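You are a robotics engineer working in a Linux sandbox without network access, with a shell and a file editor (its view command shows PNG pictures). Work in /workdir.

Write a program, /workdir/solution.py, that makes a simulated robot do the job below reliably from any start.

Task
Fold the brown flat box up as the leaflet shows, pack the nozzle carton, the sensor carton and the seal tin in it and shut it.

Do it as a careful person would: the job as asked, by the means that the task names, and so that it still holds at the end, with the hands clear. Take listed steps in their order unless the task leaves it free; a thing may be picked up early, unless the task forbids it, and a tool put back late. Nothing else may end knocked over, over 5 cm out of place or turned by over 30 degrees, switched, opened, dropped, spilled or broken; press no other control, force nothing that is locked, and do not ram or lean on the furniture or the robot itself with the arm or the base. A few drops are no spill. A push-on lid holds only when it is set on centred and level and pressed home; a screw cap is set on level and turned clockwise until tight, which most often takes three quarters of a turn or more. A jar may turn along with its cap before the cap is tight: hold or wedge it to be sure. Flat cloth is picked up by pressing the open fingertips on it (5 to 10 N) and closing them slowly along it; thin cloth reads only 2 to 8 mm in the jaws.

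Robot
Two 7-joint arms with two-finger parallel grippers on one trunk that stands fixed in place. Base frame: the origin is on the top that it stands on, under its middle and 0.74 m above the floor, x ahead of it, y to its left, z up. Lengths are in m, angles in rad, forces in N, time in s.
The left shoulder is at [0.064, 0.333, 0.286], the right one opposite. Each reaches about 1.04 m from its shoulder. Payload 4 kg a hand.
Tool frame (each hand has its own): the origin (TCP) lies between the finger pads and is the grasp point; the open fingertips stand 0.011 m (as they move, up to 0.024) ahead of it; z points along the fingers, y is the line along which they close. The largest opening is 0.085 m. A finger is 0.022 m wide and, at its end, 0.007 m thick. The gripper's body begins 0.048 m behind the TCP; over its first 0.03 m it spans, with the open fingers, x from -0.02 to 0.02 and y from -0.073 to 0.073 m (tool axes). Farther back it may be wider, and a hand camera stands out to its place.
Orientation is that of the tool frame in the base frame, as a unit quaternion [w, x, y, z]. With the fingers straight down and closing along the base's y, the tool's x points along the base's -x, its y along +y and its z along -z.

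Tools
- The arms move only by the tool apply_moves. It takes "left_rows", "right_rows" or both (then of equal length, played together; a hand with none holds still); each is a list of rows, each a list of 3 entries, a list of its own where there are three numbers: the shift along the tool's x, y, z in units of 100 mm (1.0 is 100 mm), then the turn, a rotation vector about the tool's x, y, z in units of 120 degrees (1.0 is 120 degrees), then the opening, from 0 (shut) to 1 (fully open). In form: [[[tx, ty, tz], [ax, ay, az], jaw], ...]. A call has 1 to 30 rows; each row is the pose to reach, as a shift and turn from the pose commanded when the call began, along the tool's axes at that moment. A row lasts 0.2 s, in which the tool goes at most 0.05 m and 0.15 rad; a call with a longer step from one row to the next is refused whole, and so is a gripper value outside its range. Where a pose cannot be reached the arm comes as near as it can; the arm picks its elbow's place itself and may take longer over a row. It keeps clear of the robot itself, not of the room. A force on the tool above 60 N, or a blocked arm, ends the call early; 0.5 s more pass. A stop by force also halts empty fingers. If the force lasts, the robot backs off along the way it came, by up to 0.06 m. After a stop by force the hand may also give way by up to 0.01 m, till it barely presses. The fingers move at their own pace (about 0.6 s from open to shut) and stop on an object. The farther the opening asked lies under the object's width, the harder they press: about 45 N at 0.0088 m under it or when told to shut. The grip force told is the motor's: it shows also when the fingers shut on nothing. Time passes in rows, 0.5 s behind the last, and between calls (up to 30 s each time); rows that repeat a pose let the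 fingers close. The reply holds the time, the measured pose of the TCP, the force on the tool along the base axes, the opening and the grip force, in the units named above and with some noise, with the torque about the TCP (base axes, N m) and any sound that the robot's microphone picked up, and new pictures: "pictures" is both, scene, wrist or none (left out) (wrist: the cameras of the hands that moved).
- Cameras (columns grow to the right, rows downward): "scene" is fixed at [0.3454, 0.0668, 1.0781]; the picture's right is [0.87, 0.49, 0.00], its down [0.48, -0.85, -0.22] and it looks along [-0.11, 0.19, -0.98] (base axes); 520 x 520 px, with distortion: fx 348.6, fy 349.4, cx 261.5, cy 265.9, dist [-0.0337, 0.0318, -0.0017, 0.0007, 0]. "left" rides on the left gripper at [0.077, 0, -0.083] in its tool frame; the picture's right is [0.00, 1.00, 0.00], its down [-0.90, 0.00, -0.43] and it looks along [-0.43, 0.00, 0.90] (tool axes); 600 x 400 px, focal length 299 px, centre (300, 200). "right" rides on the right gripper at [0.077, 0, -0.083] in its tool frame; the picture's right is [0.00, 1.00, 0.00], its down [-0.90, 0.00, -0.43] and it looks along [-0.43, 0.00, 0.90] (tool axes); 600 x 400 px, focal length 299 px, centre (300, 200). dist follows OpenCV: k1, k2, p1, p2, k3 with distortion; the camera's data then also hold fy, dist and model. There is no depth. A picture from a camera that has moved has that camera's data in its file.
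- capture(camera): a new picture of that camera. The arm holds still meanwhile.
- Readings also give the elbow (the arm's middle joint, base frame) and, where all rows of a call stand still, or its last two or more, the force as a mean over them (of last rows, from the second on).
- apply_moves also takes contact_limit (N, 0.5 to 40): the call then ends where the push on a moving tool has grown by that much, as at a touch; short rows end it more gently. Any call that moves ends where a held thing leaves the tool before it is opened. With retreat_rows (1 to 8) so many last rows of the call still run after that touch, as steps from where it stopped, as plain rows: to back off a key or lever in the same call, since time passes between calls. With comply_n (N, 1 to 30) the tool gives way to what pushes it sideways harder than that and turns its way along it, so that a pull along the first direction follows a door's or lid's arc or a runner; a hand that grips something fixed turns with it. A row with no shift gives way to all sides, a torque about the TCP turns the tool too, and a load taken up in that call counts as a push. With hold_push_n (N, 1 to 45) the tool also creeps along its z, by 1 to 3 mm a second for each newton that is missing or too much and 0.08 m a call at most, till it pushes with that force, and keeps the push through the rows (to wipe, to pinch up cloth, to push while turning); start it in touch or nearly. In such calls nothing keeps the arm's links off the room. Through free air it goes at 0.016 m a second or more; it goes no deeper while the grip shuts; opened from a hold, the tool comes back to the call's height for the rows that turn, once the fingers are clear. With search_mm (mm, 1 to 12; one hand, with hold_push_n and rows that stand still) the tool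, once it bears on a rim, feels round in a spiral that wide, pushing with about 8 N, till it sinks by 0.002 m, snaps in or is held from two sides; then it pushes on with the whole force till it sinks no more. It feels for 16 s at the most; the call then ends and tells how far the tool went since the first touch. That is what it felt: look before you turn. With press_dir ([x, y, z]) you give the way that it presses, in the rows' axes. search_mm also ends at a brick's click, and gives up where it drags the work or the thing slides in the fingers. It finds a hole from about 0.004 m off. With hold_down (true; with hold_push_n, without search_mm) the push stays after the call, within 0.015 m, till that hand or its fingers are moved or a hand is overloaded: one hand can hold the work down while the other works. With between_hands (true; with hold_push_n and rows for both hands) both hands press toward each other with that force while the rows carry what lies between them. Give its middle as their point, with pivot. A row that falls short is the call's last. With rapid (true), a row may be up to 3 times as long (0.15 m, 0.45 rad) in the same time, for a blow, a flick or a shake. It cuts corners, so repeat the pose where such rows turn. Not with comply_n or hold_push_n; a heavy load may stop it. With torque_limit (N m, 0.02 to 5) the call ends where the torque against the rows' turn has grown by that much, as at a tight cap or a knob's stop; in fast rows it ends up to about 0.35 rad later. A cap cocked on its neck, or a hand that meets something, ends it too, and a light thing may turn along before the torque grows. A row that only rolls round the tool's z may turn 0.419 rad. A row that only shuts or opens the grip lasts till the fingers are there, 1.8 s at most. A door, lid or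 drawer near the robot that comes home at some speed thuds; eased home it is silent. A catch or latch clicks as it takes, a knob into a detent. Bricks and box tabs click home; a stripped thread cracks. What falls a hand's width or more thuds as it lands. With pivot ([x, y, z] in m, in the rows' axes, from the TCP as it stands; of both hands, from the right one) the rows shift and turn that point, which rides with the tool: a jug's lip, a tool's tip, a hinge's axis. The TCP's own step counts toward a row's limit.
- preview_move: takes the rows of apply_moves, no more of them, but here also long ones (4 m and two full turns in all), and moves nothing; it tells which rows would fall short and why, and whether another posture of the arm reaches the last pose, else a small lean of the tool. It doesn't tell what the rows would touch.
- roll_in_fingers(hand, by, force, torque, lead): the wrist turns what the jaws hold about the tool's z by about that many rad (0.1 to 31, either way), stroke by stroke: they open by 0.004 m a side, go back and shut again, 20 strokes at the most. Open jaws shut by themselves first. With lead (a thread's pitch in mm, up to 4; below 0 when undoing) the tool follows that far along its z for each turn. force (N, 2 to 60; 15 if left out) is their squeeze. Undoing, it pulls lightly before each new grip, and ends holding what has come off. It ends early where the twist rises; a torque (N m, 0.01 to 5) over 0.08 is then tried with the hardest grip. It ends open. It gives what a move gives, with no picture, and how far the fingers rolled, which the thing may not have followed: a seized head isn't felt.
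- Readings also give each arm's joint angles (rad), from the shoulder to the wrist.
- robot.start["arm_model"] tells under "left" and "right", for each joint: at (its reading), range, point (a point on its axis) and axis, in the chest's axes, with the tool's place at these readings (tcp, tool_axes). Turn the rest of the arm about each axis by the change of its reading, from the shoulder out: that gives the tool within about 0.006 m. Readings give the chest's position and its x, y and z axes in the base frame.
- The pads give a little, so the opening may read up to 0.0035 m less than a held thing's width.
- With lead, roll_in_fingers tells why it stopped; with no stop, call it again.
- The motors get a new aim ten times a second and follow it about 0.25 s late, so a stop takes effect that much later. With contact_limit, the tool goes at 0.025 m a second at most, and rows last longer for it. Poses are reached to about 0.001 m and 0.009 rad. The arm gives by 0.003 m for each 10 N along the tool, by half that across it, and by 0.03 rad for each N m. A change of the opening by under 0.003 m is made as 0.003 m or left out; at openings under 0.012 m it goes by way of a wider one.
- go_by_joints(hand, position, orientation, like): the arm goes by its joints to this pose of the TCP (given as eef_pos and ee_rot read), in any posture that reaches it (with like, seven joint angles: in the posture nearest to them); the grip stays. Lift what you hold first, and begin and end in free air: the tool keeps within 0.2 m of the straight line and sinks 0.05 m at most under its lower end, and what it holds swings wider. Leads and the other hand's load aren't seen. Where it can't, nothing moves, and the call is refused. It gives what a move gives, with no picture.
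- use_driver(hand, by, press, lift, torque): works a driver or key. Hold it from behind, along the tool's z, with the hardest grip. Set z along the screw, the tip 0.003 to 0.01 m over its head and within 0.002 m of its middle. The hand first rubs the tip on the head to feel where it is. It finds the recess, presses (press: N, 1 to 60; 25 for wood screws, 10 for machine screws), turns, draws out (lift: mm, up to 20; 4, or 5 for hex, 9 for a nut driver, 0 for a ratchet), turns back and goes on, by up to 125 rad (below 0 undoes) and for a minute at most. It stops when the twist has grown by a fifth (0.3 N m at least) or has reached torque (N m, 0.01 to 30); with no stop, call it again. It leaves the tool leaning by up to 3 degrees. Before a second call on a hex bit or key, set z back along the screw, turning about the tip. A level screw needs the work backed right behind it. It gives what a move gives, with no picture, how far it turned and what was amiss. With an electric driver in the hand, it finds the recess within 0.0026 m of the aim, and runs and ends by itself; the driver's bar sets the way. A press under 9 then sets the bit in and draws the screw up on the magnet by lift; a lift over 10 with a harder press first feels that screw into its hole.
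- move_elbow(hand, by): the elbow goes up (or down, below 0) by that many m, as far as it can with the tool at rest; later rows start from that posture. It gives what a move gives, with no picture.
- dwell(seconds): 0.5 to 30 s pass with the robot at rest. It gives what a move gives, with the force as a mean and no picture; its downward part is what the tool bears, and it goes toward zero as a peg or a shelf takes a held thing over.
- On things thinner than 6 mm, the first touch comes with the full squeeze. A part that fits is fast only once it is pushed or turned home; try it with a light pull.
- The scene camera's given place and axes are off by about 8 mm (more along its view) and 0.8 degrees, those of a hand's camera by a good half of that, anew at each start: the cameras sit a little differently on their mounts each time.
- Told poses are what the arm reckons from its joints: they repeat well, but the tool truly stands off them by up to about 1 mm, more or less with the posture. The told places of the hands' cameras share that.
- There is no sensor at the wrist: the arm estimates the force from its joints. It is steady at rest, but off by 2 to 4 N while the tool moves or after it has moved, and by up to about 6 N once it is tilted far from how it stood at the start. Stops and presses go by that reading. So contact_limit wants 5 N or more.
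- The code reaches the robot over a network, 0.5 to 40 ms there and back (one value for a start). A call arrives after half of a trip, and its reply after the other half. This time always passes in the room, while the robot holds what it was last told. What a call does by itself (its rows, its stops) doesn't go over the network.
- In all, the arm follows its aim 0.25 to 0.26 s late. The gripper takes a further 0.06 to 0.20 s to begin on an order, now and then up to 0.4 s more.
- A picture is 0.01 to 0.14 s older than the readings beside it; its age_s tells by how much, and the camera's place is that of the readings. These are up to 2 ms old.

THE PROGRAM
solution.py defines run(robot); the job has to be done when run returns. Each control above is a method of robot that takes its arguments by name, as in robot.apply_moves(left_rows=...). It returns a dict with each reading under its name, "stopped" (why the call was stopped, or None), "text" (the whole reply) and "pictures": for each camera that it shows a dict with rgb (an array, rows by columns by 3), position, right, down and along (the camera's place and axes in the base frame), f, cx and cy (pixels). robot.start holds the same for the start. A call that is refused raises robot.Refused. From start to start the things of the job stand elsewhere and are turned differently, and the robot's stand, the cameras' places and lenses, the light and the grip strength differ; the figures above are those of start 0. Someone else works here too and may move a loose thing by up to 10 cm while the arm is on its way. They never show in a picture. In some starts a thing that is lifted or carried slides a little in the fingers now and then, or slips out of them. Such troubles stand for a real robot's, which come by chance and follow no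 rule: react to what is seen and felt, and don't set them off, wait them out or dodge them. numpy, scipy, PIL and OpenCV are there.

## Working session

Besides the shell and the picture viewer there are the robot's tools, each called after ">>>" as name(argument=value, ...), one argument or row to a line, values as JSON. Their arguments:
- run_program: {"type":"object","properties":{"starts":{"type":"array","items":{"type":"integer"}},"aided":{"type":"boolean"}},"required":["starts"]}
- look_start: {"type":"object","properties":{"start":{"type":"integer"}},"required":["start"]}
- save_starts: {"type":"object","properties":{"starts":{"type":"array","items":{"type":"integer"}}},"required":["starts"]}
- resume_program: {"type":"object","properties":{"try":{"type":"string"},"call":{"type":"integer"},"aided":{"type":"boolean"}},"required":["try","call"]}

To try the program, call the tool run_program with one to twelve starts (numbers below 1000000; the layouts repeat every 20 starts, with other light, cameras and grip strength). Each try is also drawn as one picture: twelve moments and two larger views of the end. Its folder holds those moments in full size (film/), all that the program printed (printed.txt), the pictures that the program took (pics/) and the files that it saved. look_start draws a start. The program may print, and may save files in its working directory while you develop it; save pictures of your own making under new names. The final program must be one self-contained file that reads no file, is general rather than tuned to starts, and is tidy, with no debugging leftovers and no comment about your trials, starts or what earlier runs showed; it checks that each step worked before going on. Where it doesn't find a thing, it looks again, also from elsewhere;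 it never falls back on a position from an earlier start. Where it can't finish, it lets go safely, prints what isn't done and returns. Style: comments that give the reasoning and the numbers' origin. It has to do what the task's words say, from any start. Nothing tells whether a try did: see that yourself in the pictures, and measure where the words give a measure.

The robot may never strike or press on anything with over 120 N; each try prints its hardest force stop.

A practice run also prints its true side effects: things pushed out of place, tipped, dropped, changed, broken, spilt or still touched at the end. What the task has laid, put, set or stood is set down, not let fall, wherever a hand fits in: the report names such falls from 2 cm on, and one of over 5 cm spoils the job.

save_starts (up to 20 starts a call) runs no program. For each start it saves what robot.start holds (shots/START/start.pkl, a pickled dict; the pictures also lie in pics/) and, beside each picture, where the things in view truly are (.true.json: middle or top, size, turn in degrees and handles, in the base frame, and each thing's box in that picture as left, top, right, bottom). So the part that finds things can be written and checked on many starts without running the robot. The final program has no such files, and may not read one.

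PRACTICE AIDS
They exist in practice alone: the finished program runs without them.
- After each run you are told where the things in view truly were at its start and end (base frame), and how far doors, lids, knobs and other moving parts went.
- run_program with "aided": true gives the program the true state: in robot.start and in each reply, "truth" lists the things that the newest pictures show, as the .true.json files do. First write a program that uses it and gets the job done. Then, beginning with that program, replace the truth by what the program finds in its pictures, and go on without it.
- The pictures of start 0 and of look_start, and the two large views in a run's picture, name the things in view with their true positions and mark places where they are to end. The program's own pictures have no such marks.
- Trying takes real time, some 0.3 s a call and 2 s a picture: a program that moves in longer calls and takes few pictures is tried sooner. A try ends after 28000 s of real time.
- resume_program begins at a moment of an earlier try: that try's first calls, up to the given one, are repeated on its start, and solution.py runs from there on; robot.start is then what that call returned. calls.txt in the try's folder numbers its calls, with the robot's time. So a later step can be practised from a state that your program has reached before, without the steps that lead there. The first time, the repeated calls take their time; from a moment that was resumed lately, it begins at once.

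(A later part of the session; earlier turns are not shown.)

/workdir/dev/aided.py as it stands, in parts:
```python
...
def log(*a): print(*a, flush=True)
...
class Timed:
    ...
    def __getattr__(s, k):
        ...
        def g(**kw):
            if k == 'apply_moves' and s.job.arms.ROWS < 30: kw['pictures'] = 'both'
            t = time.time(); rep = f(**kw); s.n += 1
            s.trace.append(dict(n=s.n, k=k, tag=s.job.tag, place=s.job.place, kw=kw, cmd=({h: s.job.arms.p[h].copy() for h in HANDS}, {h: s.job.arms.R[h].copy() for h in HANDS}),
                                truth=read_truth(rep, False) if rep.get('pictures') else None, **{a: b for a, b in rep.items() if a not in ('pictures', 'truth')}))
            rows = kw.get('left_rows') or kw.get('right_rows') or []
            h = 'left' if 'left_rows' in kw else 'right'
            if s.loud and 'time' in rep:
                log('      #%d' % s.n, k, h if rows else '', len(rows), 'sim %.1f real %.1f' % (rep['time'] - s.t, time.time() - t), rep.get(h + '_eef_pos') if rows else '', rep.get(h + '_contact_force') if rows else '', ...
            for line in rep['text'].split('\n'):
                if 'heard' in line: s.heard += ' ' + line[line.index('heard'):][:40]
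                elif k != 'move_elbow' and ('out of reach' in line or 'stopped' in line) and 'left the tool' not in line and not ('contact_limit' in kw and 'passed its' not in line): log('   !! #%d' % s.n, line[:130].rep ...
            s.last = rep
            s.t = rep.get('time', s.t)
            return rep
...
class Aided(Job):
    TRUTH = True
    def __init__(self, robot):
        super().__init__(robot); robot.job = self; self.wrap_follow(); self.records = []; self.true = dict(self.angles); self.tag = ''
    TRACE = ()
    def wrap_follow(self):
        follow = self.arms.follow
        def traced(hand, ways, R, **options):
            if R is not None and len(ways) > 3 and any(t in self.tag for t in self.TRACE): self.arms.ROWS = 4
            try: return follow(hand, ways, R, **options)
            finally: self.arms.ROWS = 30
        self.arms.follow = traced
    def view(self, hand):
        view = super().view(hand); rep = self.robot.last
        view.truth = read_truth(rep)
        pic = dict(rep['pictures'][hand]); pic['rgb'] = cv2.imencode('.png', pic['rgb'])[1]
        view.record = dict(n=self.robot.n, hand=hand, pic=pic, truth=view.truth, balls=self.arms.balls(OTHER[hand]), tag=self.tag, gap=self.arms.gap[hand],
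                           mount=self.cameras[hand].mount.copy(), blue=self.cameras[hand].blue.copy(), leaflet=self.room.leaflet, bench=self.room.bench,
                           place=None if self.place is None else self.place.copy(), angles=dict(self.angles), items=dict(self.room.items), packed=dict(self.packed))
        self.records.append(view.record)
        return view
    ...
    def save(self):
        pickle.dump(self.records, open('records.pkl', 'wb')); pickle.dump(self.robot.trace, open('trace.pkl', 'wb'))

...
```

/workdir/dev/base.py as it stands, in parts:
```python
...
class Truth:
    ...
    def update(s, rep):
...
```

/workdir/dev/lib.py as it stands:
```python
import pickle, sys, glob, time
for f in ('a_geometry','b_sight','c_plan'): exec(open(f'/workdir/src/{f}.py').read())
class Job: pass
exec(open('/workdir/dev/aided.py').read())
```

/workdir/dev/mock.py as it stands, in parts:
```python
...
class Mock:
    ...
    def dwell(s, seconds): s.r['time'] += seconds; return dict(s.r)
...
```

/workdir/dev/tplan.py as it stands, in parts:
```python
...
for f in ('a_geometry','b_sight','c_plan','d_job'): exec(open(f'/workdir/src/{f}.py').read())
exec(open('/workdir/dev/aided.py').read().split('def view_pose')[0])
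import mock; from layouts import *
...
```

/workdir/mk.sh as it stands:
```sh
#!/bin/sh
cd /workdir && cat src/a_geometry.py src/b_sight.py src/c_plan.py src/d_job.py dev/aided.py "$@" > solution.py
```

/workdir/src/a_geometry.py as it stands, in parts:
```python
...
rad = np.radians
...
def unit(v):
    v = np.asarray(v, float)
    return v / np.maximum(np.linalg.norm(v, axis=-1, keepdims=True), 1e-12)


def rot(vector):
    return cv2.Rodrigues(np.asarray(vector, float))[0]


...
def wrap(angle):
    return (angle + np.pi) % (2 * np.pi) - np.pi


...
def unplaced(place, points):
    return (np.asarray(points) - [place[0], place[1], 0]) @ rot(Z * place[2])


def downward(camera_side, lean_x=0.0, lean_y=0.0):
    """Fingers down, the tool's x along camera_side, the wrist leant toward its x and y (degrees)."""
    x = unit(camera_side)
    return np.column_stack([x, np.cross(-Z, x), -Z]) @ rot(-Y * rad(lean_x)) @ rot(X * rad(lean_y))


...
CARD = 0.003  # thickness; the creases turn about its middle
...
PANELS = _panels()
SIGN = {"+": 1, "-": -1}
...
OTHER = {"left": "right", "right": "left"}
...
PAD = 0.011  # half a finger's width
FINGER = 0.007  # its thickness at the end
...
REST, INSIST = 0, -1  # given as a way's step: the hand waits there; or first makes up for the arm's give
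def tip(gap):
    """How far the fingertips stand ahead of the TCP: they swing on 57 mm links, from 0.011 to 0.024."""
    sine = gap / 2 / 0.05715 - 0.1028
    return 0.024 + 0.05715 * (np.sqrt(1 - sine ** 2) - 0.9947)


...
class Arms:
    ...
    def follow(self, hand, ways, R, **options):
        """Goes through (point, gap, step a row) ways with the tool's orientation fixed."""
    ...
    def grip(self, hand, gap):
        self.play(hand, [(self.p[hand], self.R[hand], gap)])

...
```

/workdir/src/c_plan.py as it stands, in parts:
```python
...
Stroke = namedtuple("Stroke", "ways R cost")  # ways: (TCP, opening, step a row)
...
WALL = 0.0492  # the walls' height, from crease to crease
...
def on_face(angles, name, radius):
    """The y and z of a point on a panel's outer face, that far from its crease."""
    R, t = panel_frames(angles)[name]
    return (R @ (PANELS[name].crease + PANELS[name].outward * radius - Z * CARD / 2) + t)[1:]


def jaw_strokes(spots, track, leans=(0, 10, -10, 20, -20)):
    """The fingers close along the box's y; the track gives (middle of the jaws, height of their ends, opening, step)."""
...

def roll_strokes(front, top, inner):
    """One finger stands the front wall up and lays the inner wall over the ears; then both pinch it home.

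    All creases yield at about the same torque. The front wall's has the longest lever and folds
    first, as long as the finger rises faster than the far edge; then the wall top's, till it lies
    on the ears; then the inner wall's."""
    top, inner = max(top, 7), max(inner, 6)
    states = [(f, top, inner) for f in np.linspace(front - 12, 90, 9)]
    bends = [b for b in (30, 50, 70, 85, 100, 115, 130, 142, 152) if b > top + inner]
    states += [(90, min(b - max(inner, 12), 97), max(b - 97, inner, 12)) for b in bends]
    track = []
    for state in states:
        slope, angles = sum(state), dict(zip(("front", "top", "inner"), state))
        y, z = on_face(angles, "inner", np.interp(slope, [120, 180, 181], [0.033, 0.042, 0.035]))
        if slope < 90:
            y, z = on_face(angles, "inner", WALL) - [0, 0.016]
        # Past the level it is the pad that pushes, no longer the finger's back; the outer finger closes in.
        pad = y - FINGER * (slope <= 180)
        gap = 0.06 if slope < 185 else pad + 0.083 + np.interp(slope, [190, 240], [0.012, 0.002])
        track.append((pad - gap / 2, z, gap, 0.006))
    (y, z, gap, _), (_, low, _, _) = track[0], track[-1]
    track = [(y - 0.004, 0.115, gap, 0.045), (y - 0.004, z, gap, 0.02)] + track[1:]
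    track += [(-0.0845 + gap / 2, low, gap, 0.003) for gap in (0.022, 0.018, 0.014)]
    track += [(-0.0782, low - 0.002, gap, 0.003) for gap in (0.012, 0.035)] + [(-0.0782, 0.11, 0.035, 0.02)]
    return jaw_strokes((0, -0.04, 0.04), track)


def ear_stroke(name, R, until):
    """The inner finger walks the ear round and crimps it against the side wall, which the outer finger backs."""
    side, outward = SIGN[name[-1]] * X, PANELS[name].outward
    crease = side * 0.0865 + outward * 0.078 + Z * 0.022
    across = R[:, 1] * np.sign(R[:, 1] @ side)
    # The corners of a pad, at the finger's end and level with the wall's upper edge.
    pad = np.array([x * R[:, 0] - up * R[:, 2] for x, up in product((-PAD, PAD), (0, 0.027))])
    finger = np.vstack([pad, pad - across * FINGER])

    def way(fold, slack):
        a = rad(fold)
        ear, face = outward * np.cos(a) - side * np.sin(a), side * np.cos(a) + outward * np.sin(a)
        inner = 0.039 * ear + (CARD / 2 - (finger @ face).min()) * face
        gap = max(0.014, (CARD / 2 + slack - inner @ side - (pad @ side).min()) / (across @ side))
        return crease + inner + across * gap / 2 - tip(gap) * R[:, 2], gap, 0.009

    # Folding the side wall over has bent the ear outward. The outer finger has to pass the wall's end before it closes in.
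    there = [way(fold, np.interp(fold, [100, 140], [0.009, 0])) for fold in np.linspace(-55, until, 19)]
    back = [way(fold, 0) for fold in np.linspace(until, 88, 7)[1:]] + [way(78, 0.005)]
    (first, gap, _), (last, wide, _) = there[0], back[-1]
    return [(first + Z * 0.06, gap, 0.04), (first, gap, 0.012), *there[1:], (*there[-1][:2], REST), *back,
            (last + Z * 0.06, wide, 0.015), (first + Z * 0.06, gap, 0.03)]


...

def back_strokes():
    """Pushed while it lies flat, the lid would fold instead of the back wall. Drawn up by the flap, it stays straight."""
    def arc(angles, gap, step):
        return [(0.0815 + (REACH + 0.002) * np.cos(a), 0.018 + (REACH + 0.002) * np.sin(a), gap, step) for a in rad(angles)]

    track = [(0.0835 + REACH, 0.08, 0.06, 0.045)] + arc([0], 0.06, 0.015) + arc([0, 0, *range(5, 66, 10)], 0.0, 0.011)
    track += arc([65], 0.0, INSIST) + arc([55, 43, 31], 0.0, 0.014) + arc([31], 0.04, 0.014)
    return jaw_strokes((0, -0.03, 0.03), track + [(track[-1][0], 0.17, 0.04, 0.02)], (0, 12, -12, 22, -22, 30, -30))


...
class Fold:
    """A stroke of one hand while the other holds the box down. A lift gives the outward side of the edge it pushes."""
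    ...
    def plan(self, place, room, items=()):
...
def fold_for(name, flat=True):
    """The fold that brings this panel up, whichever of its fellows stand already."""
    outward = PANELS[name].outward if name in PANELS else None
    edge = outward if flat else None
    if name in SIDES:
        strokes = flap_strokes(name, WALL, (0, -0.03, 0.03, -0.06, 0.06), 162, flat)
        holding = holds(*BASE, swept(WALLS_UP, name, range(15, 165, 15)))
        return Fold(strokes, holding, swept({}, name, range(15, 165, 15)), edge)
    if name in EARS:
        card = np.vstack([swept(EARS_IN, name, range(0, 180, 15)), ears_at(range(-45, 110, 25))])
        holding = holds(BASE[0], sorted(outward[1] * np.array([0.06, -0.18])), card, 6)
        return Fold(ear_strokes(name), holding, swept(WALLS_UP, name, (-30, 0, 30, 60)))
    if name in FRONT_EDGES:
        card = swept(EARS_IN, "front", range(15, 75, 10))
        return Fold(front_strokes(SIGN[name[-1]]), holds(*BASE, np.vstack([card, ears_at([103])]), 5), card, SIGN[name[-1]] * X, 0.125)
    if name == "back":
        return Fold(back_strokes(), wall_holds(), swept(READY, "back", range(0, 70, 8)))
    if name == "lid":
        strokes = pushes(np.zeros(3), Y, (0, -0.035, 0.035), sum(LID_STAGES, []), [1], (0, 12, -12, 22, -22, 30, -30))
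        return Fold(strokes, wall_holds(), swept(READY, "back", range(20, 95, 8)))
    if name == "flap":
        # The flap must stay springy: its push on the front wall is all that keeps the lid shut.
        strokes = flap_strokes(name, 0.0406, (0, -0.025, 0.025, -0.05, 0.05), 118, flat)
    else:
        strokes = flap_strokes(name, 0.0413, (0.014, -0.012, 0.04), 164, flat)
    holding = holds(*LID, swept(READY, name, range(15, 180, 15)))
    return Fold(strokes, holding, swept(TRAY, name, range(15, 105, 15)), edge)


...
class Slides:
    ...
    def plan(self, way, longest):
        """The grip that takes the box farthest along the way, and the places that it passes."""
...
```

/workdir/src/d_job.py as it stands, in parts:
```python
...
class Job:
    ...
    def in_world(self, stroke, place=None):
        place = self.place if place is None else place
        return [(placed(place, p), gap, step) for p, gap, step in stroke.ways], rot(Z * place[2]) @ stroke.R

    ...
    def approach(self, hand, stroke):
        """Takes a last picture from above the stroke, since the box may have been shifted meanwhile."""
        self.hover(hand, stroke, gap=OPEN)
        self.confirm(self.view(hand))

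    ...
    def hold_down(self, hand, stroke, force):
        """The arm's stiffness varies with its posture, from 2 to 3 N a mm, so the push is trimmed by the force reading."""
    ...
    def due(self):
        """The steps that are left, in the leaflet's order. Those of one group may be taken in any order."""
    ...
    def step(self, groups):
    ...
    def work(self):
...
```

```bash
cd /workdir; cat > dev/resume.py <<'E'
def resumed(robot, run, call):
    timed = Timed.__new__(Timed); robot_start = robot.dwell(seconds=0.5)
    timed.__dict__.update(r=robot, start=robot_start, Refused=robot.Refused, t=robot_start['time'], n=call + 1, loud=False, heard='', trace=[])
    job = Aided(timed)
    R = pickle.load(open('/workdir/runs/%s/records.pkl' % run, 'rb'))
    for r in R:
        job.cameras[r['hand']].mount, job.cameras[r['hand']].blue = r['mount'], r['blue']
    r = [r for r in R if r['n'] > call][0]
    job.room.leaflet, job.room.bench, job.room.items, job.packed = r['leaflet'], r['bench'], r['items'], r['packed']
    job.place, job.angles, job.true = r['place'], dict(r['angles']), dict(r['angles']); job.seated = r.get('seated', False)
    return job
def show(job, a, names):
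    T = job.robot.trace; h = 'left'
    for i, t in enumerate(T):
        if t['n'] < a or not t['truth'] or t['k'] != 'apply_moves': continue
        h = 'left' if 'left_rows' in t['kw'] else 'right'
        m = np.array(t[h + '_eef_pos']); pl = t['place']; w, x, y, z = t[h + '_ee_rot']; R = Rotation.from_quat([x, y, z, w]).as_matrix()
        c = T[i + 1]['cmd'][0][h] if i + 1 < len(T) else m; Rb = rot(-Z * pl[2]); p, ang = t['truth'][:2]
        s = '%d tip%s give%s g%.0f ' % (t['n'], (unplaced(pl, m + R[:, 2] * tip(min(t[h + '_finger_gap'], .085))) * 1000).round().astype(int), (Rb @ (m - c) * 1000).round().astype(int), t[h + '_finger_gap'] * 1000)
        s += ' '.join('%.0f' % ang[n] if n in ang else '?' for n in names)
        if p is not None:
            d = np.array([*(unplaced(pl, [p[0], p[1], 0])[:2] * 1000), np.degrees(wrap(p[2] - pl[2]))])
            if np.abs(d).max() > 1.5: s += ' box%s' % d.round().astype(int)
        log(re.sub(r'\s+', ' ', s).replace('[ ', '['))
E
python3 - <<'E'
s=open('/workdir/dev/aided.py').read()
s=s.replace("self.arms.ROWS = 4","self.arms.ROWS = self.STEP").replace("    TRACE = ()\n","    TRACE = (); STEP = 4\n").replace("packed=dict(self.packed))","packed=dict(self.packed), seated=self.seated)")
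s=s.replace("kw['pictures'] = 'both'","kw['pictures'] = s.job.PICS").replace("    TRUTH = True\n","    TRUTH = True; PICS = 'both'\n")
open('/workdir/dev/aided.py','w').write(s)
E
cat > dev/t22.py <<'E'
def run(robot):
    job = resumed(robot, '057_start0', 202); arms = job.arms
    Aided.TRACE = ('ear',); Aided.STEP = 2
    name = 'front ear-'; plan = job.plan(name, job.place, list(job.room.items))
    log(plan.hand, plan.stroke.R[:, 0], plan.stroke.R[:, 2], plan.hold.ways[-1][0])
    job.tag = name; job.hold_down(OTHER[plan.hand], plan.hold, 28); job.approach(plan.hand, plan.stroke)
    ways, R = job.in_world(plan.stroke); arms.follow(plan.hand, ways[:2], R); a = job.robot.n
    try: arms.follow(plan.hand, ways[2:15], R)
    except Snag as e: log(e)
    show(job, a, ['side-', name, 'front', 'base'])
E
./mk.sh dev/resume.py dev/t22.py
```

```text
(no output)
```

>>> resume_program(
  try="057_start0",
  call=202,
  aided=true,
)

```text
start 0: the program ran to its end; ended at 411 s after 17 calls; force stops 0; side effects: kit box back is still touched; kit box lid is still touched; kit box left front ear is still touched; picture: runs/058_start0/film.png
truly, at the start (base frame, m): brown flat box middle [0.106, 0.165, 0.002], turned 18.0 degrees; nozzle carton middle [0.138, -0.198, 0.01], turned -15.0 degrees; brown flat box inside top [0.105, 0.166, 0.003], turned 18.0 degrees; sensor carton middle [0.255, 0.532, 0.01], turned -88.0 degrees; seal tin middle [0.135, -0.084, 0.01], turned -75.0 degrees; brown flat box right front ear middle [0.245, 0.097, 0.002], turned to -0.0 degrees (shut 90.0, open 0.0); brown flat box inner wall middle [0.156, 0.011, 0.002], turned to 0.0 degrees (shut 90.0, open 0.0); brown flat box wall top middle [0.147, 0.037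, 0.002], turned to -0.0 degrees (shut 90.0, open 0.0); brown flat box front wall middle [0.139, 0.064, 0.002], turned to -0.0 degrees (shut 90.0, open 0.0); brown flat box right side middle [0.211, 0.199, 0.002], turned to 0.0 degrees (shut 90.0, open 0.0); brown flat box right back ear middle [0.179, 0.3, 0.002], turned to 0.0 degrees (shut 90.0, open 0.0); brown flat box right lid wing middle [0.136, 0.396, 0.002], turned to 0.0 degrees (shut 90.0, open 0.0); brown flat box left front ear middle [0.034, 0.028, 0.002], turned to -0.0 degrees (shut 90.0, open 0.0)
truly, at the end (base frame, m): brown flat box middle [0.238, 0.154, 0.008], turned 1.0 degrees; nozzle carton middle [0.138, -0.198, 0.01], turned -15.0 degrees; brown flat box inside top [0.238, 0.156, 0.009], turned 1.0 degrees; sensor carton middle [0.255, 0.532, 0.01], turned -88.0 degrees; seal tin middle [0.135, -0.084, 0.01], turned -75.0 degrees; brown flat box left front ear middle [0.181, 0.056, 0.032], turned to 46.5 degrees (shut 90.0, open 0.0); brown flat box back wall middle [0.235, 0.26, 0.001], turned to 4.6 degrees (shut 90.0, open 0.0); brown flat box lid middle [0.233, 0.361, 0.001], turned to 0.1 degrees (shut 90.0, open 0.0); brown flat box right back ear middle [0.296, 0.234, 0.028], turned to 93.3 degrees (shut 90.0, open 0.0); brown flat box right lid wing middle [0.334, 0.366, 0.001], turned to 0.0 degrees (shut 90.0, open 0.0); brown flat box front wall middle [0.24, 0.049, 0.008], turned to -19.4 degrees (shut 90.0, open 0.0); brown flat box wall top middle [0.24, 0.022, 0.002], turned to 10.0 degrees (shut 90.0, open 0.0); brown flat box left side middle [0.159, 0.154, 0.031], turned to 109.6 degrees (shut 90.0, open 0.0); brown flat box inner wall middle [0.241, -0.006, 0.001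], turned to 4.6 degrees (shut 90.0, open 0.0); brown flat box left back ear middle [0.14, 0.253, 0.029], turned to -42.3 degrees (shut 90.0, open 0.0); brown flat box right side middle [0.325, 0.158, 0.033], turned to 86.6 degrees (shut 90.0, open 0.0)
truly, parts that move: brown flat box right front ear turns from 90 (shut) to 0 (open) degrees: -0 at the start, -78.4 to -0 on the way, -43 at the end; brown flat box inner wall turns from 90 (shut) to 0 (open) degrees: 0 at the start, 0 to 5.8 on the way, 4.6 at the end; brown flat box wall top turns from 90 (shut) to 0 (open) degrees: -0 at the start, -0 to 10 on the way, 10 at the end; brown flat box front wall turns from 90 (shut) to 0 (open) degrees: -0 at the start, -19.4 to 0.2 on the way, -19.4 at the end; brown flat box right side turns from 90 (shut) to 0 (open) degrees: 0 at the start, 0 to 160.9 on the way, 86.6 at the end; brown flat box right back ear turns from 90 (shut) to 0 (open) degrees: 0 at the start, -78.4 to 161 on the way, 93.3 at the end; brown flat box right lid wing turns from 90 (shut) to 0 (open) degrees: 0 at the start, 0 to 0 on the way, 0 at the end; brown flat box left front ear turns from 90 (shut) to 0 (open) degrees: -0 at the start, -75.9 to 46.5 on the way, 46.5 at the end
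right [0. 1. 0.] [ 0.  0. -1.] [0.0511 0.1535 0.0148]
211 tip[-130 -96 23] give[0 0 1] g14 84 -33 -0 0
212 tip[-125 -103 23] give[0 1 1] g14 85 -21 -0 0
213 tip[-116 -111 23] give[0 1 1] g14 88 -10 -0 0
214 tip[-107 -115 23] give[0 0 1] g14 91 0 -0 0
215 tip[-92 -118 23] give[0 1 1] g14 93 23 -0 0
216 tip[-85 -117 24] give[-1 -1 2] g27 104 30 -7 2
217 tip[-79 -112 22] give[-2 -6 0] g42 114 32 -15 4
218 tip[-77 -107 23] give[-4 -13 1] g51 114 38 -17 4 box[4 2 1]
219 tip[-76 -100 25] give[0 0 0] g51 110 46 -19 5 box[5 4 1]
```

```bash
cd /workdir; cat > dev/sub.py <<'E'
A, B, C, D = ('/workdir/src/%s.py' % n for n in ('a_geometry', 'b_sight', 'c_plan', 'd_job'))
def sub(f, a, b):
    s = open(f).read(); assert s.count(a) == 1, (f, a, s.count(a)); open(f, 'w').write(s.replace(a, b))
def swap(f, start, end, new):
    s = open(f).read(); assert s.count(start) == 1, (start, s.count(start)); a = s.index(start); b = s.index(end, a + 1) if end else len(s); open(f, 'w').write(s[:a] + new + s[b:])
E
python3 - <<'E'
exec(open('/workdir/dev/sub.py').read())
swap(C, "def ear_stroke(", "def back_strokes(", '''def ear_stroke(name, R, start):
    """The outer finger walks the ear in; the inner one takes it over and crimps it against the side wall.

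    A push high on the ear would tip the side wall in and jam the ear's tip on the card beneath. So
    the first part goes to the flat pad, low down, and not to a finger's back, which bulges higher up."""
    side, outward = SIGN[name[-1]] * X, PANELS[name].outward
    crease = side * 0.0865 + outward * 0.078
    across = R[:, 1] * np.sign(R[:, 1] @ side)
    # The corners of a pad, at the finger's end and level with the wall's upper edge.
    pad = np.array([x * R[:, 0] - up * R[:, 2] for x, up in product((-PAD, PAD), (0, 0.03))])

    def touching(fold, radius, back):
        """Where a pad's end is when its finger, whose back lies that way, touches the ear's outer face."""
        a = rad(fold)
        ear, face = outward * np.cos(a) - side * np.sin(a), side * np.cos(a) + outward * np.sin(a)
        return crease + radius * ear + (CARD / 2 - (np.vstack([pad, pad + back * FINGER]) @ face).min()) * face

    def way(middle, gap, height):
        lowest = PAD * abs(R[2, 0]) + (gap / 2 + FINGER) * abs(R[2, 1])
        return middle * [1, 1, 0] + Z * max(height, 0.008 + lowest) - tip(gap) * R[:, 2], gap, 0.009

    def by_outer(fold, radius, gap):
        return way(touching(fold, radius, across) - across * gap / 2, gap, 0)

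    def by_inner(fold, slack, gap=None):
        inner = touching(fold, 0.039, -across)
        gap = gap or max(0.014, (CARD / 2 + slack - (inner - crease) @ side - (pad @ side).min()) / (across @ side))
        return way(inner + across * gap / 2, gap, 0.022)

    ways = [by_outer(fold, 0.042, np.interp(fold, [50, 105], [0.05, 0.032])) for fold in np.linspace(start, 105, 13)]
    ways += [by_outer(105, 0.027, 0.016), by_inner(85, 0, 0.016)]
    # The outer finger passes the wall's end, and then backs the wall.
    ways += [by_inner(fold, np.interp(fold, [100, 140], [0.009, 0])) for fold in np.linspace(85, 163, 7)]
    ways += [(*ways[-1][:2], REST)] + [by_inner(fold, 0) for fold in np.linspace(150, 88, 6)] + [by_inner(78, 0.005)]
    (first, gap, _), (last, wide, _) = ways[0], ways[-1]
    return [(first + Z * 0.07, gap, 0.04), (first, gap, 0.014), *ways[1:], (last + Z * 0.06, wide, 0.015), (first + Z * 0.07, gap, 0.03)]


def ear_strokes(name, start):
    """Fingers that lean over the ear meet it at its top, and are avoided."""
    face = unit(SIGN[name[-1]] * X + 0.7 * PANELS[name].outward)
    strokes = []
    for camera, lean_x, lean_y in product((Y, -Y), (0, 12, -12, 22, -22), (0, 5, -5, 11, -11, 18, -18)):
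        R = downward(camera, lean_x, lean_y)
        over = R[:, 2] @ face
        if over < 0.2:
            strokes.append(Stroke(ear_stroke(name, R, start), R, 0.0002 * (abs(lean_x) + abs(lean_y)) + 0.06 * max(over + 0.03, 0)))
    return strokes


''')
sub(C, "return Fold(ear_strokes(name), holding", "# Folding the side wall over has bent the ear outward, to about -43 degrees.\n        return Fold(ear_strokes(name, -55 if flat else 3), holding")
swap(C, "def roll_strokes(", "def ear_stroke(", '''def wall_point(state, radius):
    return on_face(dict(zip(("front", "top", "inner"), state)), "inner", radius)


def roll_strokes(front, top, inner):
    """One finger stands the front wall up and lays the inner wall over the ears; then both pinch it home.

    All creases yield at about the same torque. The front wall's has the longest lever and folds
    first, as long as the finger rises faster than the far edge; then the wall top's, till it lies
    on the ears; then the inner wall's. Its tabs scrape over the base, so the pinch is right beside them."""
    top, inner = max(top, 7), max(inner, 6)
    states = [(f, top, inner) for f in np.linspace(front - 12, 90, 9)]
    states += [(90, bend - max(inner, 12), max(inner, 12)) for bend in (30, 50, 70, 88) if bend > top + inner]
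    track = []
    for state in states:
        y, z = wall_point(state, np.interp(sum(state), [120, 180], [0.033, 0.042]))
        if sum(state) < 90:
            y, z = wall_point(state, WALL) - [0, 0.016]
        track.append((y - FINGER - 0.03, z, 0.06, 0.006))
    y, z, gap, _ = track[0]
    track = [(y - 0.004, 0.115, gap, 0.045), (y - 0.004, z, gap, 0.02)] + track[1:]
    # Straight down, till the inner wall's edge lies on the pad. The outer finger closes in on the front wall.
    for pad, outer, z in ((-0.040, -0.098, 0.048), (-0.040, -0.090, 0.036), (-0.041, -0.086, 0.022), (-0.043, -0.084, 0.0065)):
        track.append(((pad + outer) / 2, z, pad - outer, 0.005))
    track += [(-0.084 + gap / 2, 0.0065, gap, 0.003) for gap in (0.034, 0.028, 0.022, 0.017, 0.012)]
    return jaw_strokes((0, -0.04, 0.04), track + [(-0.0782, 0.0065, 0.03, 0.003), (-0.0782, 0.11, 0.03, 0.02)])


''')
E
cat > dev/t22.py <<'E'
def run(robot):
    job = resumed(robot, '057_start0', 202); arms = job.arms
    Aided.TRACE = ('ear',); Aided.STEP = 3
    name = 'front ear-'; plan = job.plan(name, job.place, list(job.room.items))
    R = downward(Y, 0, 0); plan = plan._replace(stroke=Stroke(ear_stroke(name, R, -55), R, 0))
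    log(plan.hand, plan.stroke.R[:, 0], plan.stroke.R[:, 2], plan.hold.ways[-1][0])
    job.tag = name; job.hold_down(OTHER[plan.hand], plan.hold, 28); job.approach(plan.hand, plan.stroke)
    ways, R = job.in_world(plan.stroke); arms.follow(plan.hand, ways[:2], R); a = job.robot.n
    try: arms.follow(plan.hand, ways[2:], R)
    except Snag as e: log(e)
    show(job, a, ['side-', name, 'front', 'base'])
E
./mk.sh dev/resume.py dev/t22.py
```

```text
(no output)
```

>>> resume_program(
  try="057_start0",
  call=202,
  aided=true,
)

```text
start 0: the program ran to its end; ended at 431 s after 28 calls; force stops 0; side effects: kit box back is still touched; kit box lid is still touched; picture: runs/059_start0/film.png
truly, at the start (base frame, m): brown flat box middle [0.106, 0.165, 0.002], turned 18.0 degrees; nozzle carton middle [0.138, -0.198, 0.01], turned -15.0 degrees; brown flat box inside top [0.105, 0.166, 0.003], turned 18.0 degrees; sensor carton middle [0.255, 0.532, 0.01], turned -88.0 degrees; seal tin middle [0.135, -0.084, 0.01], turned -75.0 degrees; brown flat box right front ear middle [0.245, 0.097, 0.002], turned to -0.0 degrees (shut 90.0, open 0.0); brown flat box inner wall middle [0.156, 0.011, 0.002], turned to 0.0 degrees (shut 90.0, open 0.0); brown flat box wall top middle [0.147, 0.037, 0.002], turned to -0.0 degrees (shut 90.0, open 0.0); brown flat box front wall middle [0.139, 0.064, 0.002], turned to -0.0 degrees (shut 90.0, open 0.0); brown flat box right side middle [0.211, 0.199, 0.002], turned to 0.0 degrees (shut 90.0, open 0.0); brown flat box right back ear middle [0.179, 0.3, 0.002], turned to 0.0 degrees (shut 90.0, open 0.0); brown flat box right lid wing middle [0.136, 0.396, 0.002], turned to 0.0 degrees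 (shut 90.0, open 0.0); brown flat box left front ear middle [0.034, 0.028, 0.002], turned to -0.0 degrees (shut 90.0, open 0.0)
truly, at the end (base frame, m): brown flat box middle [0.232, 0.149, 0.002], turned 0.0 degrees; nozzle carton middle [0.138, -0.198, 0.01], turned -15.0 degrees; brown flat box inside top [0.232, 0.151, 0.003], turned 0.0 degrees; sensor carton middle [0.255, 0.532, 0.01], turned -88.0 degrees; seal tin middle [0.135, -0.084, 0.01], turned -75.0 degrees; brown flat box back wall middle [0.232, 0.255, 0.002], turned to -0.2 degrees (shut 90.0, open 0.0); brown flat box lid middle [0.231, 0.356, 0.001], turned to 0.2 degrees (shut 90.0, open 0.0); brown flat box right lid wing middle [0.332, 0.36, 0.001], turned to 0.0 degrees (shut 90.0, open 0.0); brown flat box right back ear middle [0.292, 0.226, 0.028], turned to 93.4 degrees (shut 90.0, open 0.0); brown flat box left front ear middle [0.176, 0.073, 0.025], turned to 95.2 degrees (shut 90.0, open 0.0); brown flat box left side middle [0.147, 0.148, 0.026], turned to 91.3 degrees (shut 90.0, open 0.0); brown flat box front wall middle [0.233, 0.043, 0.002], turned to 0.0 degrees (shut 90.0, open 0.0); brown flat box wall top middle [0.234, 0.015, 0.002], turned to 0.0 degrees (shut 90.0, open 0.0); brown flat box lid flap middle [0.23, 0.453, 0.002], turned to 0.0 degrees (shut 90.0, open 0.0); brown flat box inner wall middle [0.234, -0.012, 0.002], turned to 0.0 degrees (shut 90.0, open 0.0); brown flat box right side middle [0.32, 0.15, 0.026], turned to 86.6 degrees (shut 90.0, open 0.0)
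truly, parts that move: brown flat box right front ear turns from 90 (shut) to 0 (open) degrees: -0 at the start, -43.1 to -0 on the way, -43 at the end; brown flat box inner wall turns from 90 (shut) to 0 (open) degrees: 0 at the start, 0 to 0 on the way, 0 at the end; brown flat box wall top turns from 90 (shut) to 0 (open) degrees: -0 at the start, -0 to -0 on the way, 0 at the end; brown flat box front wall turns from 90 (shut) to 0 (open) degrees: -0 at the start, -0 to -0 on the way, 0 at the end; brown flat box right side turns from 90 (shut) to 0 (open) degrees: 0 at the start, 0 to 86.7 on the way, 86.6 at the end; brown flat box right back ear turns from 90 (shut) to 0 (open) degrees: 0 at the start, 0 to 93.4 on the way, 93.4 at the end; brown flat box right lid wing turns from 90 (shut) to 0 (open) degrees: 0 at the start, 0 to 0 on the way, 0 at the end; brown flat box left front ear turns from 90 (shut) to 0 (open) degrees: -0 at the start, -41.7 to 162.6 on the way, 95.2 at the end
right [0. 1. 0.] [ 0.  0. -1.] [0.0511 0.1535 0.0148]
212 tip[-91 -107 9] give[0 0 1] g50 83 -31 -0 0
213 tip[-77 -117 9] give[0 1 1] g50 84 -11 -0 0
214 tip[-56 -119 9] give[0 0 1] g50 89 12 -0 0
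215 tip[-36 -112 9] give[0 0 1] g50 90 51 -0 0
216 tip[-26 -94 9] give[0 0 1] g37 91 86 -0 0
217 tip[-31 -80 10] give[2 2 3] g16 88 104 0 0
218 tip[-51 -87 14] give[0 0 1] g16 85 97 0 1
219 tip[-65 -94 25] give[0 1 1] g48 84 86 0 0
220 tip[-72 -84 23] give[0 1 1] g51 85 98 0 0
221 tip[-70 -69 22] give[0 1 1] g44 85 118 0 0
222 tip[-71 -55 23] give[0 1 1] g36 89 137 0 0
223 tip[-79 -41 23] give[0 1 1] g18 90 163 0 0
225 tip[-70 -59 23] give[0 0 1] g40 89 130 0 0
226 tip[-67 -73 24] give[0 1 2] g42 89 114 0 0
227 tip[-67 -87 23] give[0 1 1] g40 91 95 0 0
228 tip[-72 -99 36] give[0 1 2] g42 91 95 0 0
229 tip[-71 -99 71] give[1 1 1] g42 91 95 0 0
230 tip[-102 -93 79] give[0 0 0] g50 91 95 0 0
```

```bash
cd /workdir; cat > dev/t23.py <<'E'
def run(robot):
    job = resumed(robot, '057_start0', 345); arms = job.arms
    Aided.TRACE = ('inner',); Aided.STEP = 3
    name = 'inner'; plan = job.plan(name, job.place, list(job.room.items))
    log(plan.hand, plan.stroke.R[:, 0], plan.stroke.R[:, 2], plan.stroke.ways[0][0], plan.hold.ways[-1][0])
    job.tag = name; job.hold_down(OTHER[plan.hand], plan.hold, 28); job.approach(plan.hand, plan.stroke)
    ways, R = job.in_world(plan.stroke); arms.follow(plan.hand, ways[:2], R); a = job.robot.n
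    try:
        arms.follow(plan.hand, ways[2:-2], R); arms.ROWS = 3; arms.grip(plan.hand, 0); arms.follow(plan.hand, ways[-2:], R)
    except Snag as e: log(e)
    show(job, a, ['front', 'top', 'inner', 'base']); log(job.robot.heard)
E
./mk.sh dev/resume.py dev/t23.py
```

```text
(no output)
```

>>> resume_program(
  try="057_start0",
  call=345,
  aided=true,
)

```text
start 0: the program ran to its end; ended at 746 s after 31 calls; force stops 0; side effects: kit box is still touched; kit box back is still touched; picture: runs/060_start0/film.png
truly, at the start (base frame, m): brown flat box middle [0.106, 0.165, 0.002], turned 18.0 degrees; nozzle carton middle [0.138, -0.198, 0.01], turned -15.0 degrees; brown flat box inside top [0.105, 0.166, 0.003], turned 18.0 degrees; sensor carton middle [0.255, 0.532, 0.01], turned -88.0 degrees; seal tin middle [0.135, -0.084, 0.01], turned -75.0 degrees; brown flat box right front ear middle [0.245, 0.097, 0.002], turned to -0.0 degrees (shut 90.0, open 0.0); brown flat box inner wall middle [0.156, 0.011, 0.002], turned to 0.0 degrees (shut 90.0, open 0.0); brown flat box wall top middle [0.147, 0.037, 0.002], turned to -0.0 degrees (shut 90.0, open 0.0); brown flat box front wall middle [0.139, 0.064, 0.002], turned to -0.0 degrees (shut 90.0, open 0.0); brown flat box right side middle [0.211, 0.199, 0.002], turned to 0.0 degrees (shut 90.0, open 0.0); brown flat box right back ear middle [0.179, 0.3, 0.002], turned to 0.0 degrees (shut 90.0, open 0.0); brown flat box right lid wing middle [0.136, 0.396, 0.002], turned to 0.0 degrees (shut 90.0, open 0.0); brown flat box left front ear middle [0.034, 0.028, 0.002], turned to -0.0 degrees (shut 90.0, open 0.0)
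truly, at the end (base frame, m): brown flat box middle [0.23, 0.024, 0.001], turned -8.0 degrees; nozzle carton middle [0.138, -0.198, 0.01], turned -15.0 degrees; brown flat box inside top [0.23, 0.025, 0.003], turned -8.0 degrees; sensor carton middle [0.259, 0.551, 0.01], turned -96.0 degrees; seal tin middle [-0.081, -0.181, 0.01], turned 89.0 degrees; brown flat box left back ear middle [0.183, 0.106, 0.025], turned to 95.9 degrees (shut 90.0, open 0.0); brown flat box back wall middle [0.245, 0.129, 0.001], turned to 0.1 degrees (shut 90.0, open 0.0); brown flat box right back ear middle [0.299, 0.092, 0.025], turned to 92.6 degrees (shut 90.0, open 0.0); brown flat box left side middle [0.145, 0.036, 0.026], turned to 91.5 degrees (shut 90.0, open 0.0); brown flat box wall top middle [0.219, -0.054, 0.051], turned to 78.1 degrees (shut 90.0, open 0.0); brown flat box right front ear middle [0.275, -0.062, 0.025], turned to 89.6 degrees (shut 90.0, open 0.0); brown flat box inner wall middle [0.22, -0.05, 0.028], turned to 100.9 degrees (shut 90.0, open 0.0); brown flat box front wall middle [0.219, -0.057, 0.026], turned to 89.6 degrees (shut 90.0, open 0.0); brown flat box right side middle [0.315, 0.012, 0.026], turned to 91.5 degrees (shut 90.0, open 0.0); brown flat box lid middle [0.259, 0.229, 0.002], turned to -0.0 degrees (shut 90.0, open 0.0); brown flat box left front ear middle [0.163, -0.046, 0.025], turned to 89.6 degrees (shut 90.0, open 0.0)
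truly, parts that move: brown flat box right front ear turns from 90 (shut) to 0 (open) degrees: -0 at the start, -43.1 to 164.8 on the way, 89.6 at the end; brown flat box inner wall turns from 90 (shut) to 0 (open) degrees: 0 at the start, 0 to 110.1 on the way, 100.9 at the end; brown flat box wall top turns from 90 (shut) to 0 (open) degrees: -0 at the start, -0 to 98.7 on the way, 78.1 at the end; brown flat box front wall turns from 90 (shut) to 0 (open) degrees: -0 at the start, -20.1 to 90.8 on the way, 89.6 at the end; brown flat box right side turns from 90 (shut) to 0 (open) degrees: 0 at the start, 0 to 91.8 on the way, 91.5 at the end; brown flat box right back ear turns from 90 (shut) to 0 (open) degrees: 0 at the start, 0 to 93.4 on the way, 92.6 at the end; brown flat box right lid wing turns from 90 (shut) to 0 (open) degrees: 0 at the start, 0 to 0 on the way, 0 at the end; brown flat box left front ear turns from 90 (shut) to 0 (open) degrees: -0 at the start, -41.7 to 164.8 on the way, 89.6 at the end
right [ 0.9397  0.     -0.342 ] [-0.342   0.     -0.9397] [ 0.0465 -0.2221  0.1366] [-0.024   0.0695  0.013 ]
354 tip[40 -215 34] give[0 -1 1] g60 31 2 1 0
355 tip[40 -205 48] give[0 0 1] g60 38 3 3 0
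356 tip[40 -194 61] give[0 0 0] g60 45 5 4 0
357 tip[40 -181 73] give[0 -1 0] g60 53 6 5 0
358 tip[40 -166 83] give[0 0 0] g60 61 8 6 0
359 tip[40 -149 89] give[0 0 1] g60 71 7 6 0
360 tip[40 -133 92] give[0 -1 0] g60 80 7 6 0
361 tip[40 -117 93] give[0 0 0] g60 90 6 6 0
362 tip[40 -102 90] give[0 0 0] g60 91 14 12 0
363 tip[40 -88 85] give[0 -1 1] g60 91 24 13 0
364 tip[40 -76 74] give[0 0 2] g61 91 42 13 0
365 tip[41 -70 61] give[0 0 2] g61 91 64 13 0
366 tip[41 -67 48] give[1 1 1] g51 91 87 11 0
367 tip[40 -62 38] give[0 2 3] g46 90 98 17 0
368 tip[40 -64 24] give[0 0 3] g44 91 99 42 0
369 tip[41 -65 11] give[1 0 1] g35 90 97 50 0
370 tip[41 -69 11] give[1 1 0] g28 90 98 57 0
371 tip[40 -73 11] give[0 2 1] g21 89 85 79 0
372 tip[40 -76 12] give[0 2 2] g15 89 72 100 0
373 tip[40 -78 13] give[0 0 2] g9 90 70 110 0
374 tip[40 -78 45] give[0 0 1] g30 90 77 102 0
375 tip[40 -78 97] give[0 0 0] g30 90 78 101 0
376 tip[40 -79 114] give[0 0 0] g30 90 78 101 0
```

```bash
cd /workdir; cat > dev/t23.py <<'E'
def run(robot):
    job = resumed(robot, '057_start0', 345); arms = job.arms
    try:
        job.step(job.due())
        if job.angles['inner'] > 80: job.work(); log('DONE')
    except (GiveUp, Snag) as reason: log('GAVE UP', reason, job.due())
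    finally: job.save()
E
./mk.sh dev/resume.py dev/t23.py
```

```text
(no output)
```

>>> resume_program(
  try="057_start0",
  call=345,
  aided=true,
)

```text
start 0: the program ran to its end; ended at 759 s after 22 calls; force stops 0; side effects: none; picture: runs/061_start0/film.png
truly, at the start (base frame, m): brown flat box middle [0.106, 0.165, 0.002], turned 18.0 degrees; nozzle carton middle [0.138, -0.198, 0.01], turned -15.0 degrees; brown flat box inside top [0.105, 0.166, 0.003], turned 18.0 degrees; sensor carton middle [0.255, 0.532, 0.01], turned -88.0 degrees; seal tin middle [0.135, -0.084, 0.01], turned -75.0 degrees; brown flat box right front ear middle [0.245, 0.097, 0.002], turned to -0.0 degrees (shut 90.0, open 0.0); brown flat box inner wall middle [0.156, 0.011, 0.002], turned to 0.0 degrees (shut 90.0, open 0.0); brown flat box wall top middle [0.147, 0.037, 0.002], turned to -0.0 degrees (shut 90.0, open 0.0); brown flat box front wall middle [0.139, 0.064, 0.002], turned to -0.0 degrees (shut 90.0, open 0.0); brown flat box right side middle [0.211, 0.199, 0.002], turned to 0.0 degrees (shut 90.0, open 0.0); brown flat box right back ear middle [0.179, 0.3, 0.002], turned to 0.0 degrees (shut 90.0, open 0.0); brown flat box right lid wing middle [0.136, 0.396, 0.002], turned to 0.0 degrees (shut 90.0, open 0.0); brown flat box left front ear middle [0.034, 0.028, 0.002], turned to -0.0 degrees (shut 90.0, open 0.0)
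truly, at the end (base frame, m): brown flat box middle [0.231, 0.028, 0.002], turned -8.0 degrees; nozzle carton middle [0.138, -0.198, 0.01], turned -15.0 degrees; brown flat box inside top [0.231, 0.03, 0.003], turned -8.0 degrees; sensor carton middle [0.259, 0.551, 0.01], turned -96.0 degrees; seal tin middle [-0.081, -0.181, 0.01], turned 89.0 degrees; brown flat box lid middle [0.258, 0.234, 0.002], turned to -0.0 degrees (shut 90.0, open 0.0); brown flat box right back ear middle [0.3, 0.097, 0.026], turned to 92.6 degrees (shut 90.0, open 0.0); brown flat box left back ear middle [0.183, 0.111, 0.026], turned to 95.8 degrees (shut 90.0, open 0.0); brown flat box back wall middle [0.245, 0.133, 0.002], turned to 0.0 degrees (shut 90.0, open 0.0); brown flat box left lid wing middle [0.159, 0.25, 0.002], turned to 0.8 degrees (shut 90.0, open 0.0); brown flat box right lid wing middle [0.359, 0.223, 0.002], turned to 0.0 degrees (shut 90.0, open 0.0); brown flat box lid flap middle [0.271, 0.329, 0.002], turned to 0.6 degrees (shut 90.0, open 0.0); brown flat box inner wall middle [0.217, -0.075, 0.066], turned to 25.2 degrees (shut 90.0, open 0.0); brown flat box wall top middle [0.216, -0.086, 0.041], turned to 45.5 degrees (shut 90.0, open 0.0); brown flat box left side middle [0.146, 0.04, 0.026], turned to 91.0 degrees (shut 90.0, open 0.0); brown flat box right side middle [0.317, 0.017, 0.026], turned to 90.3 degrees (shut 90.0, open 0.0)
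truly, parts that move: brown flat box right front ear turns from 90 (shut) to 0 (open) degrees: -0 at the start, -0 to 96.4 on the way, 89.1 at the end; brown flat box inner wall turns from 90 (shut) to 0 (open) degrees: 0 at the start, 0 to 50 on the way, 25.2 at the end; brown flat box wall top turns from 90 (shut) to 0 (open) degrees: -0 at the start, -0 to 75.6 on the way, 45.5 at the end; brown flat box front wall turns from 90 (shut) to 0 (open) degrees: -0 at the start, -0 to 89.5 on the way, 47 at the end; brown flat box right side turns from 90 (shut) to 0 (open) degrees: 0 at the start, 0 to 90.4 on the way, 90.3 at the end; brown flat box right back ear turns from 90 (shut) to 0 (open) degrees: 0 at the start, 0 to 92.6 on the way, 92.6 at the end; brown flat box right lid wing turns from 90 (shut) to 0 (open) degrees: 0 at the start, 0 to 0 on the way, 0 at the end; brown flat box left front ear turns from 90 (shut) to 0 (open) degrees: -0 at the start, -0 to 96.6 on the way, 89.2 at the end
#367 inner(r13) front=47 top=46 inner=25 fe+=89 fe-=89  moved [1. 5. 0.]
```

```bash
cd /workdir; python3 dev/tr.py 061_start0 345 367 front top inner; python3 - <<'E'
import pickle
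T = pickle.load(open('/workdir/runs/061_start0/trace.pkl','rb'))
for t in T:
    if t['n'] in (354,355,356): print(t['n'], t['time'], len(t['kw'].get('right_rows',[])), t['text'][:600].replace('\n',' | '))
E
```

```text
349 ap l tip[-25 70 2] give[-1 1 8] F[-5 0 23] g62 el18 cam-0 up(0,-0)
350 ap l tip[-25 70 2] give[-1 1 9] F[-6 0 28] g62 el18
353 ap r tip[39 -139 93] give[-1 -1 1] F[-3 -4 2] g61 el12 cam-0 up(20,-0)
354 ap r tip[40 -64 22] give[0 0 0] F[-2 -3 3] g47 el5
355 ap r tip[40 -74 15] give[-1 4 3] F[-5 4 9] g43 el3
356 ap r tip[40 -74 15] give[-1 4 3] F[-4 4 9] g42 el3
357 dw r tip[40 -75 15] give[-1 3 3] F[-4 3 9] g42 el4
358 ap r tip[41 -78 63] give[0 0 0] F[-1 -1 0] g31 el7
359 ap r tip[39 -78 114] give[-1 0 0] F[-2 0 -1] g30 el6
354 727.1 30 time: 727.1 | left_eef_pos: [0.2156, 0.0961, 0.0218] | left_ee_rot: [0.0, 0.998, -0.07, 0.001] | left_contact_force: [-2.4, 0.4, 3.6] | left_torque: [-0.26, -0.23, -0.16] | left_finger_gap: 0.0605 | left_finger_force: 0.6 | left_joint angles: [0.929, 0.571, -0.068, 2.398, 0.215, 0.178, -1.059] | left_elbow: [0.2, 0.152, 0.64] | right_eef_pos: [0.2684, -0.0463, 0.0418] | right_ee_rot: [-0.009, 0.983, -0.066, -0.172] | right_contact_force: [-2.2, -3.0, 3.3] | right_torque: [0.45, -0.28, 0.06] | right_finger_gap: 0.0467 | right_finger_force: 6.5 | right_joint angles: [0.757, 0.688, 0.065, 1.97, -0.422, 0.775, -0.489] | right_el
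355 729.4 9 time: 729.4 | left_eef_pos: [0.2156, 0.0961, 0.0218] | left_ee_rot: [0.0, 0.998, -0.07, 0.001] | left_contact_force: [-2.4, 0.3, 3.5] | left_torque: [-0.24, -0.26, -0.16] | left_finger_gap: 0.0605 | left_finger_force: 1.1 | left_joint angles: [0.929, 0.569, -0.068, 2.398, 0.216, 0.178, -1.059] | left_elbow: [0.2, 0.152, 0.64] | right_eef_pos: [0.2667, -0.0561, 0.0356] | right_ee_rot: [-0.015, 0.983, -0.066, -0.169] | right_contact_force: [-3.9, 4.7, 8.7] | right_torque: [0.11, -0.31, 0.28] | right_finger_gap: 0.0428 | right_finger_force: 19.6 | right_joint angles: [0.73, 0.686, 0.051, 2.011, -0.435, 0.726, -0.452] | right_el
356 734.9 1 time: 734.9 | left_eef_pos: [0.2158, 0.096, 0.0218] | left_ee_rot: [0.0, 0.998, -0.07, 0.001] | left_contact_force: [-1.9, 0.1, 3.5] | left_mean force: [-1.99, 0.2, 3.54] | left_torque: [-0.23, -0.26, -0.19] | left_finger_gap: 0.0605 | left_finger_force: 0.6 | left_joint angles: [0.929, 0.569, -0.068, 2.398, 0.216, 0.178, -1.059] | left_elbow: [0.2, 0.152, 0.64] | right_eef_pos: [0.2668, -0.0566, 0.0356] | right_ee_rot: [-0.015, 0.984, -0.066, -0.167] | right_contact_force: [-3.7, 4.1, 8.9] | right_mean force: [-3.48, 4.31, 8.88] | right_torque: [0.13, -0.4, 0.28] | right_finger_gap: 0.0423 | right_finger_force: 18.7 | right_j
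```

```bash
cd /workdir; python3 - <<'E'
import pickle
for run,a,b,h in (('061_start0',347,361,'left'),('060_start0',349,366,'left'),('059_start0',205,216,'left'),('057_start2',109,122,'right')):
    T = pickle.load(open('/workdir/runs/%s/trace.pkl'%run,'rb')) if run[:3] not in ('060','059') else []
    for t in T:
        if a<=t['n']<=b and 'time' in t and h+'_eef_pos' in t: print(run[:3], t['n'], t['k'], [k for k in t['kw']], t['time'], t[h+'_eef_pos'], t[h+'_contact_force'], t['stopped'])
E
```

```text
061 347 apply_moves ['left_rows'] 708.7 [0.2152, 0.0951, 0.319] [-2.0, 0.1, -0.6] None
061 349 apply_moves ['left_rows'] 712.1 [0.2148, 0.0965, 0.0207] [-5.2, 0.3, 23.2] None
061 350 apply_moves ['left_rows'] 712.8 [0.2149, 0.0966, 0.0204] [-5.6, 0.4, 28.4] None
061 351 apply_moves ['right_rows'] 714.7 [0.2149, 0.0966, 0.0204] [-5.6, 0.3, 28.3] None
061 353 apply_moves ['right_rows'] 721.2 [0.2149, 0.0966, 0.0204] [-5.3, 0.5, 28.1] None
061 354 apply_moves ['right_rows'] 727.1 [0.2156, 0.0961, 0.0218] [-2.4, 0.4, 3.6] stopped in row 27 (right hand): the held thing left the tool; the commanded pose is now the measured one
061 355 apply_moves ['right_rows'] 729.4 [0.2156, 0.0961, 0.0218] [-2.4, 0.3, 3.5] None
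061 356 apply_moves ['right_rows'] 734.9 [0.2158, 0.096, 0.0218] [-1.9, 0.1, 3.5] None
061 357 dwell ['seconds'] 740.4 [0.2159, 0.0959, 0.0218] [-1.7, 0.1, 3.4] None
061 358 apply_moves ['right_rows'] 747.9 [0.2154, 0.0965, 0.022] [-1.4, -0.2, 0.5] stopped in row 5 (right hand): the held thing left the tool; the commanded pose is now the measured one
061 359 apply_moves ['right_rows'] 749.0 [0.2154, 0.0964, 0.022] [-1.7, -0.1, 0.1] None
061 360 apply_moves ['right_rows'] 750.8 [0.2155, 0.0963, 0.022] [-1.7, -0.4, -0.1] None
061 361 apply_moves ['right_rows'] 752.9 [0.2155, 0.0963, 0.022] [-1.7, -0.5, -0.1] None
057 109 apply_moves ['right_rows'] 192.0 [0.2799, -0.1252, 0.3209] [0.9, -1.6, -0.6] None
057 111 apply_moves ['right_rows'] 195.4 [0.2796, -0.1254, 0.0228] [-1.8, -0.5, 20.5] None
057 112 apply_moves ['right_rows'] 196.1 [0.2797, -0.1252, 0.0225] [-2.5, -0.8, 28.7] None
057 113 apply_moves ['left_rows'] 199.6 [0.2797, -0.1252, 0.0225] [-2.4, -0.7, 28.4] None
057 115 apply_moves ['left_rows'] 203.9 [0.282, -0.1256, 0.0224] [-0.3, -0.6, 24.0] None
057 116 apply_moves ['left_rows'] 211.2 [0.2842, -0.1259, 0.0222] [1.3, -3.7, 22.8] None
057 117 apply_moves ['left_rows'] 213.5 [0.2841, -0.1258, 0.0222] [1.2, -3.7, 22.7] None
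057 118 dwell ['seconds'] 219.0 [0.284, -0.1257, 0.0222] [1.0, -3.4, 22.7] None
057 119 apply_moves ['left_rows'] 225.2 [0.2839, -0.1256, 0.0222] [1.0, -3.1, 22.8] None
057 120 apply_moves ['left_rows'] 227.2 [0.2838, -0.1256, 0.0222] [0.8, -3.1, 22.7] None
057 121 apply_moves ['left_rows'] 230.1 [0.2838, -0.1256, 0.0222] [0.6, -3.0, 22.7] None
057 122 apply_moves ['right_rows'] 231.2 [0.2799, -0.1253, 0.0642] [-0.3, -0.6, -2.0] stopped in row 3 (right hand): the held thing left the tool; the commanded pose is now the measured one
```

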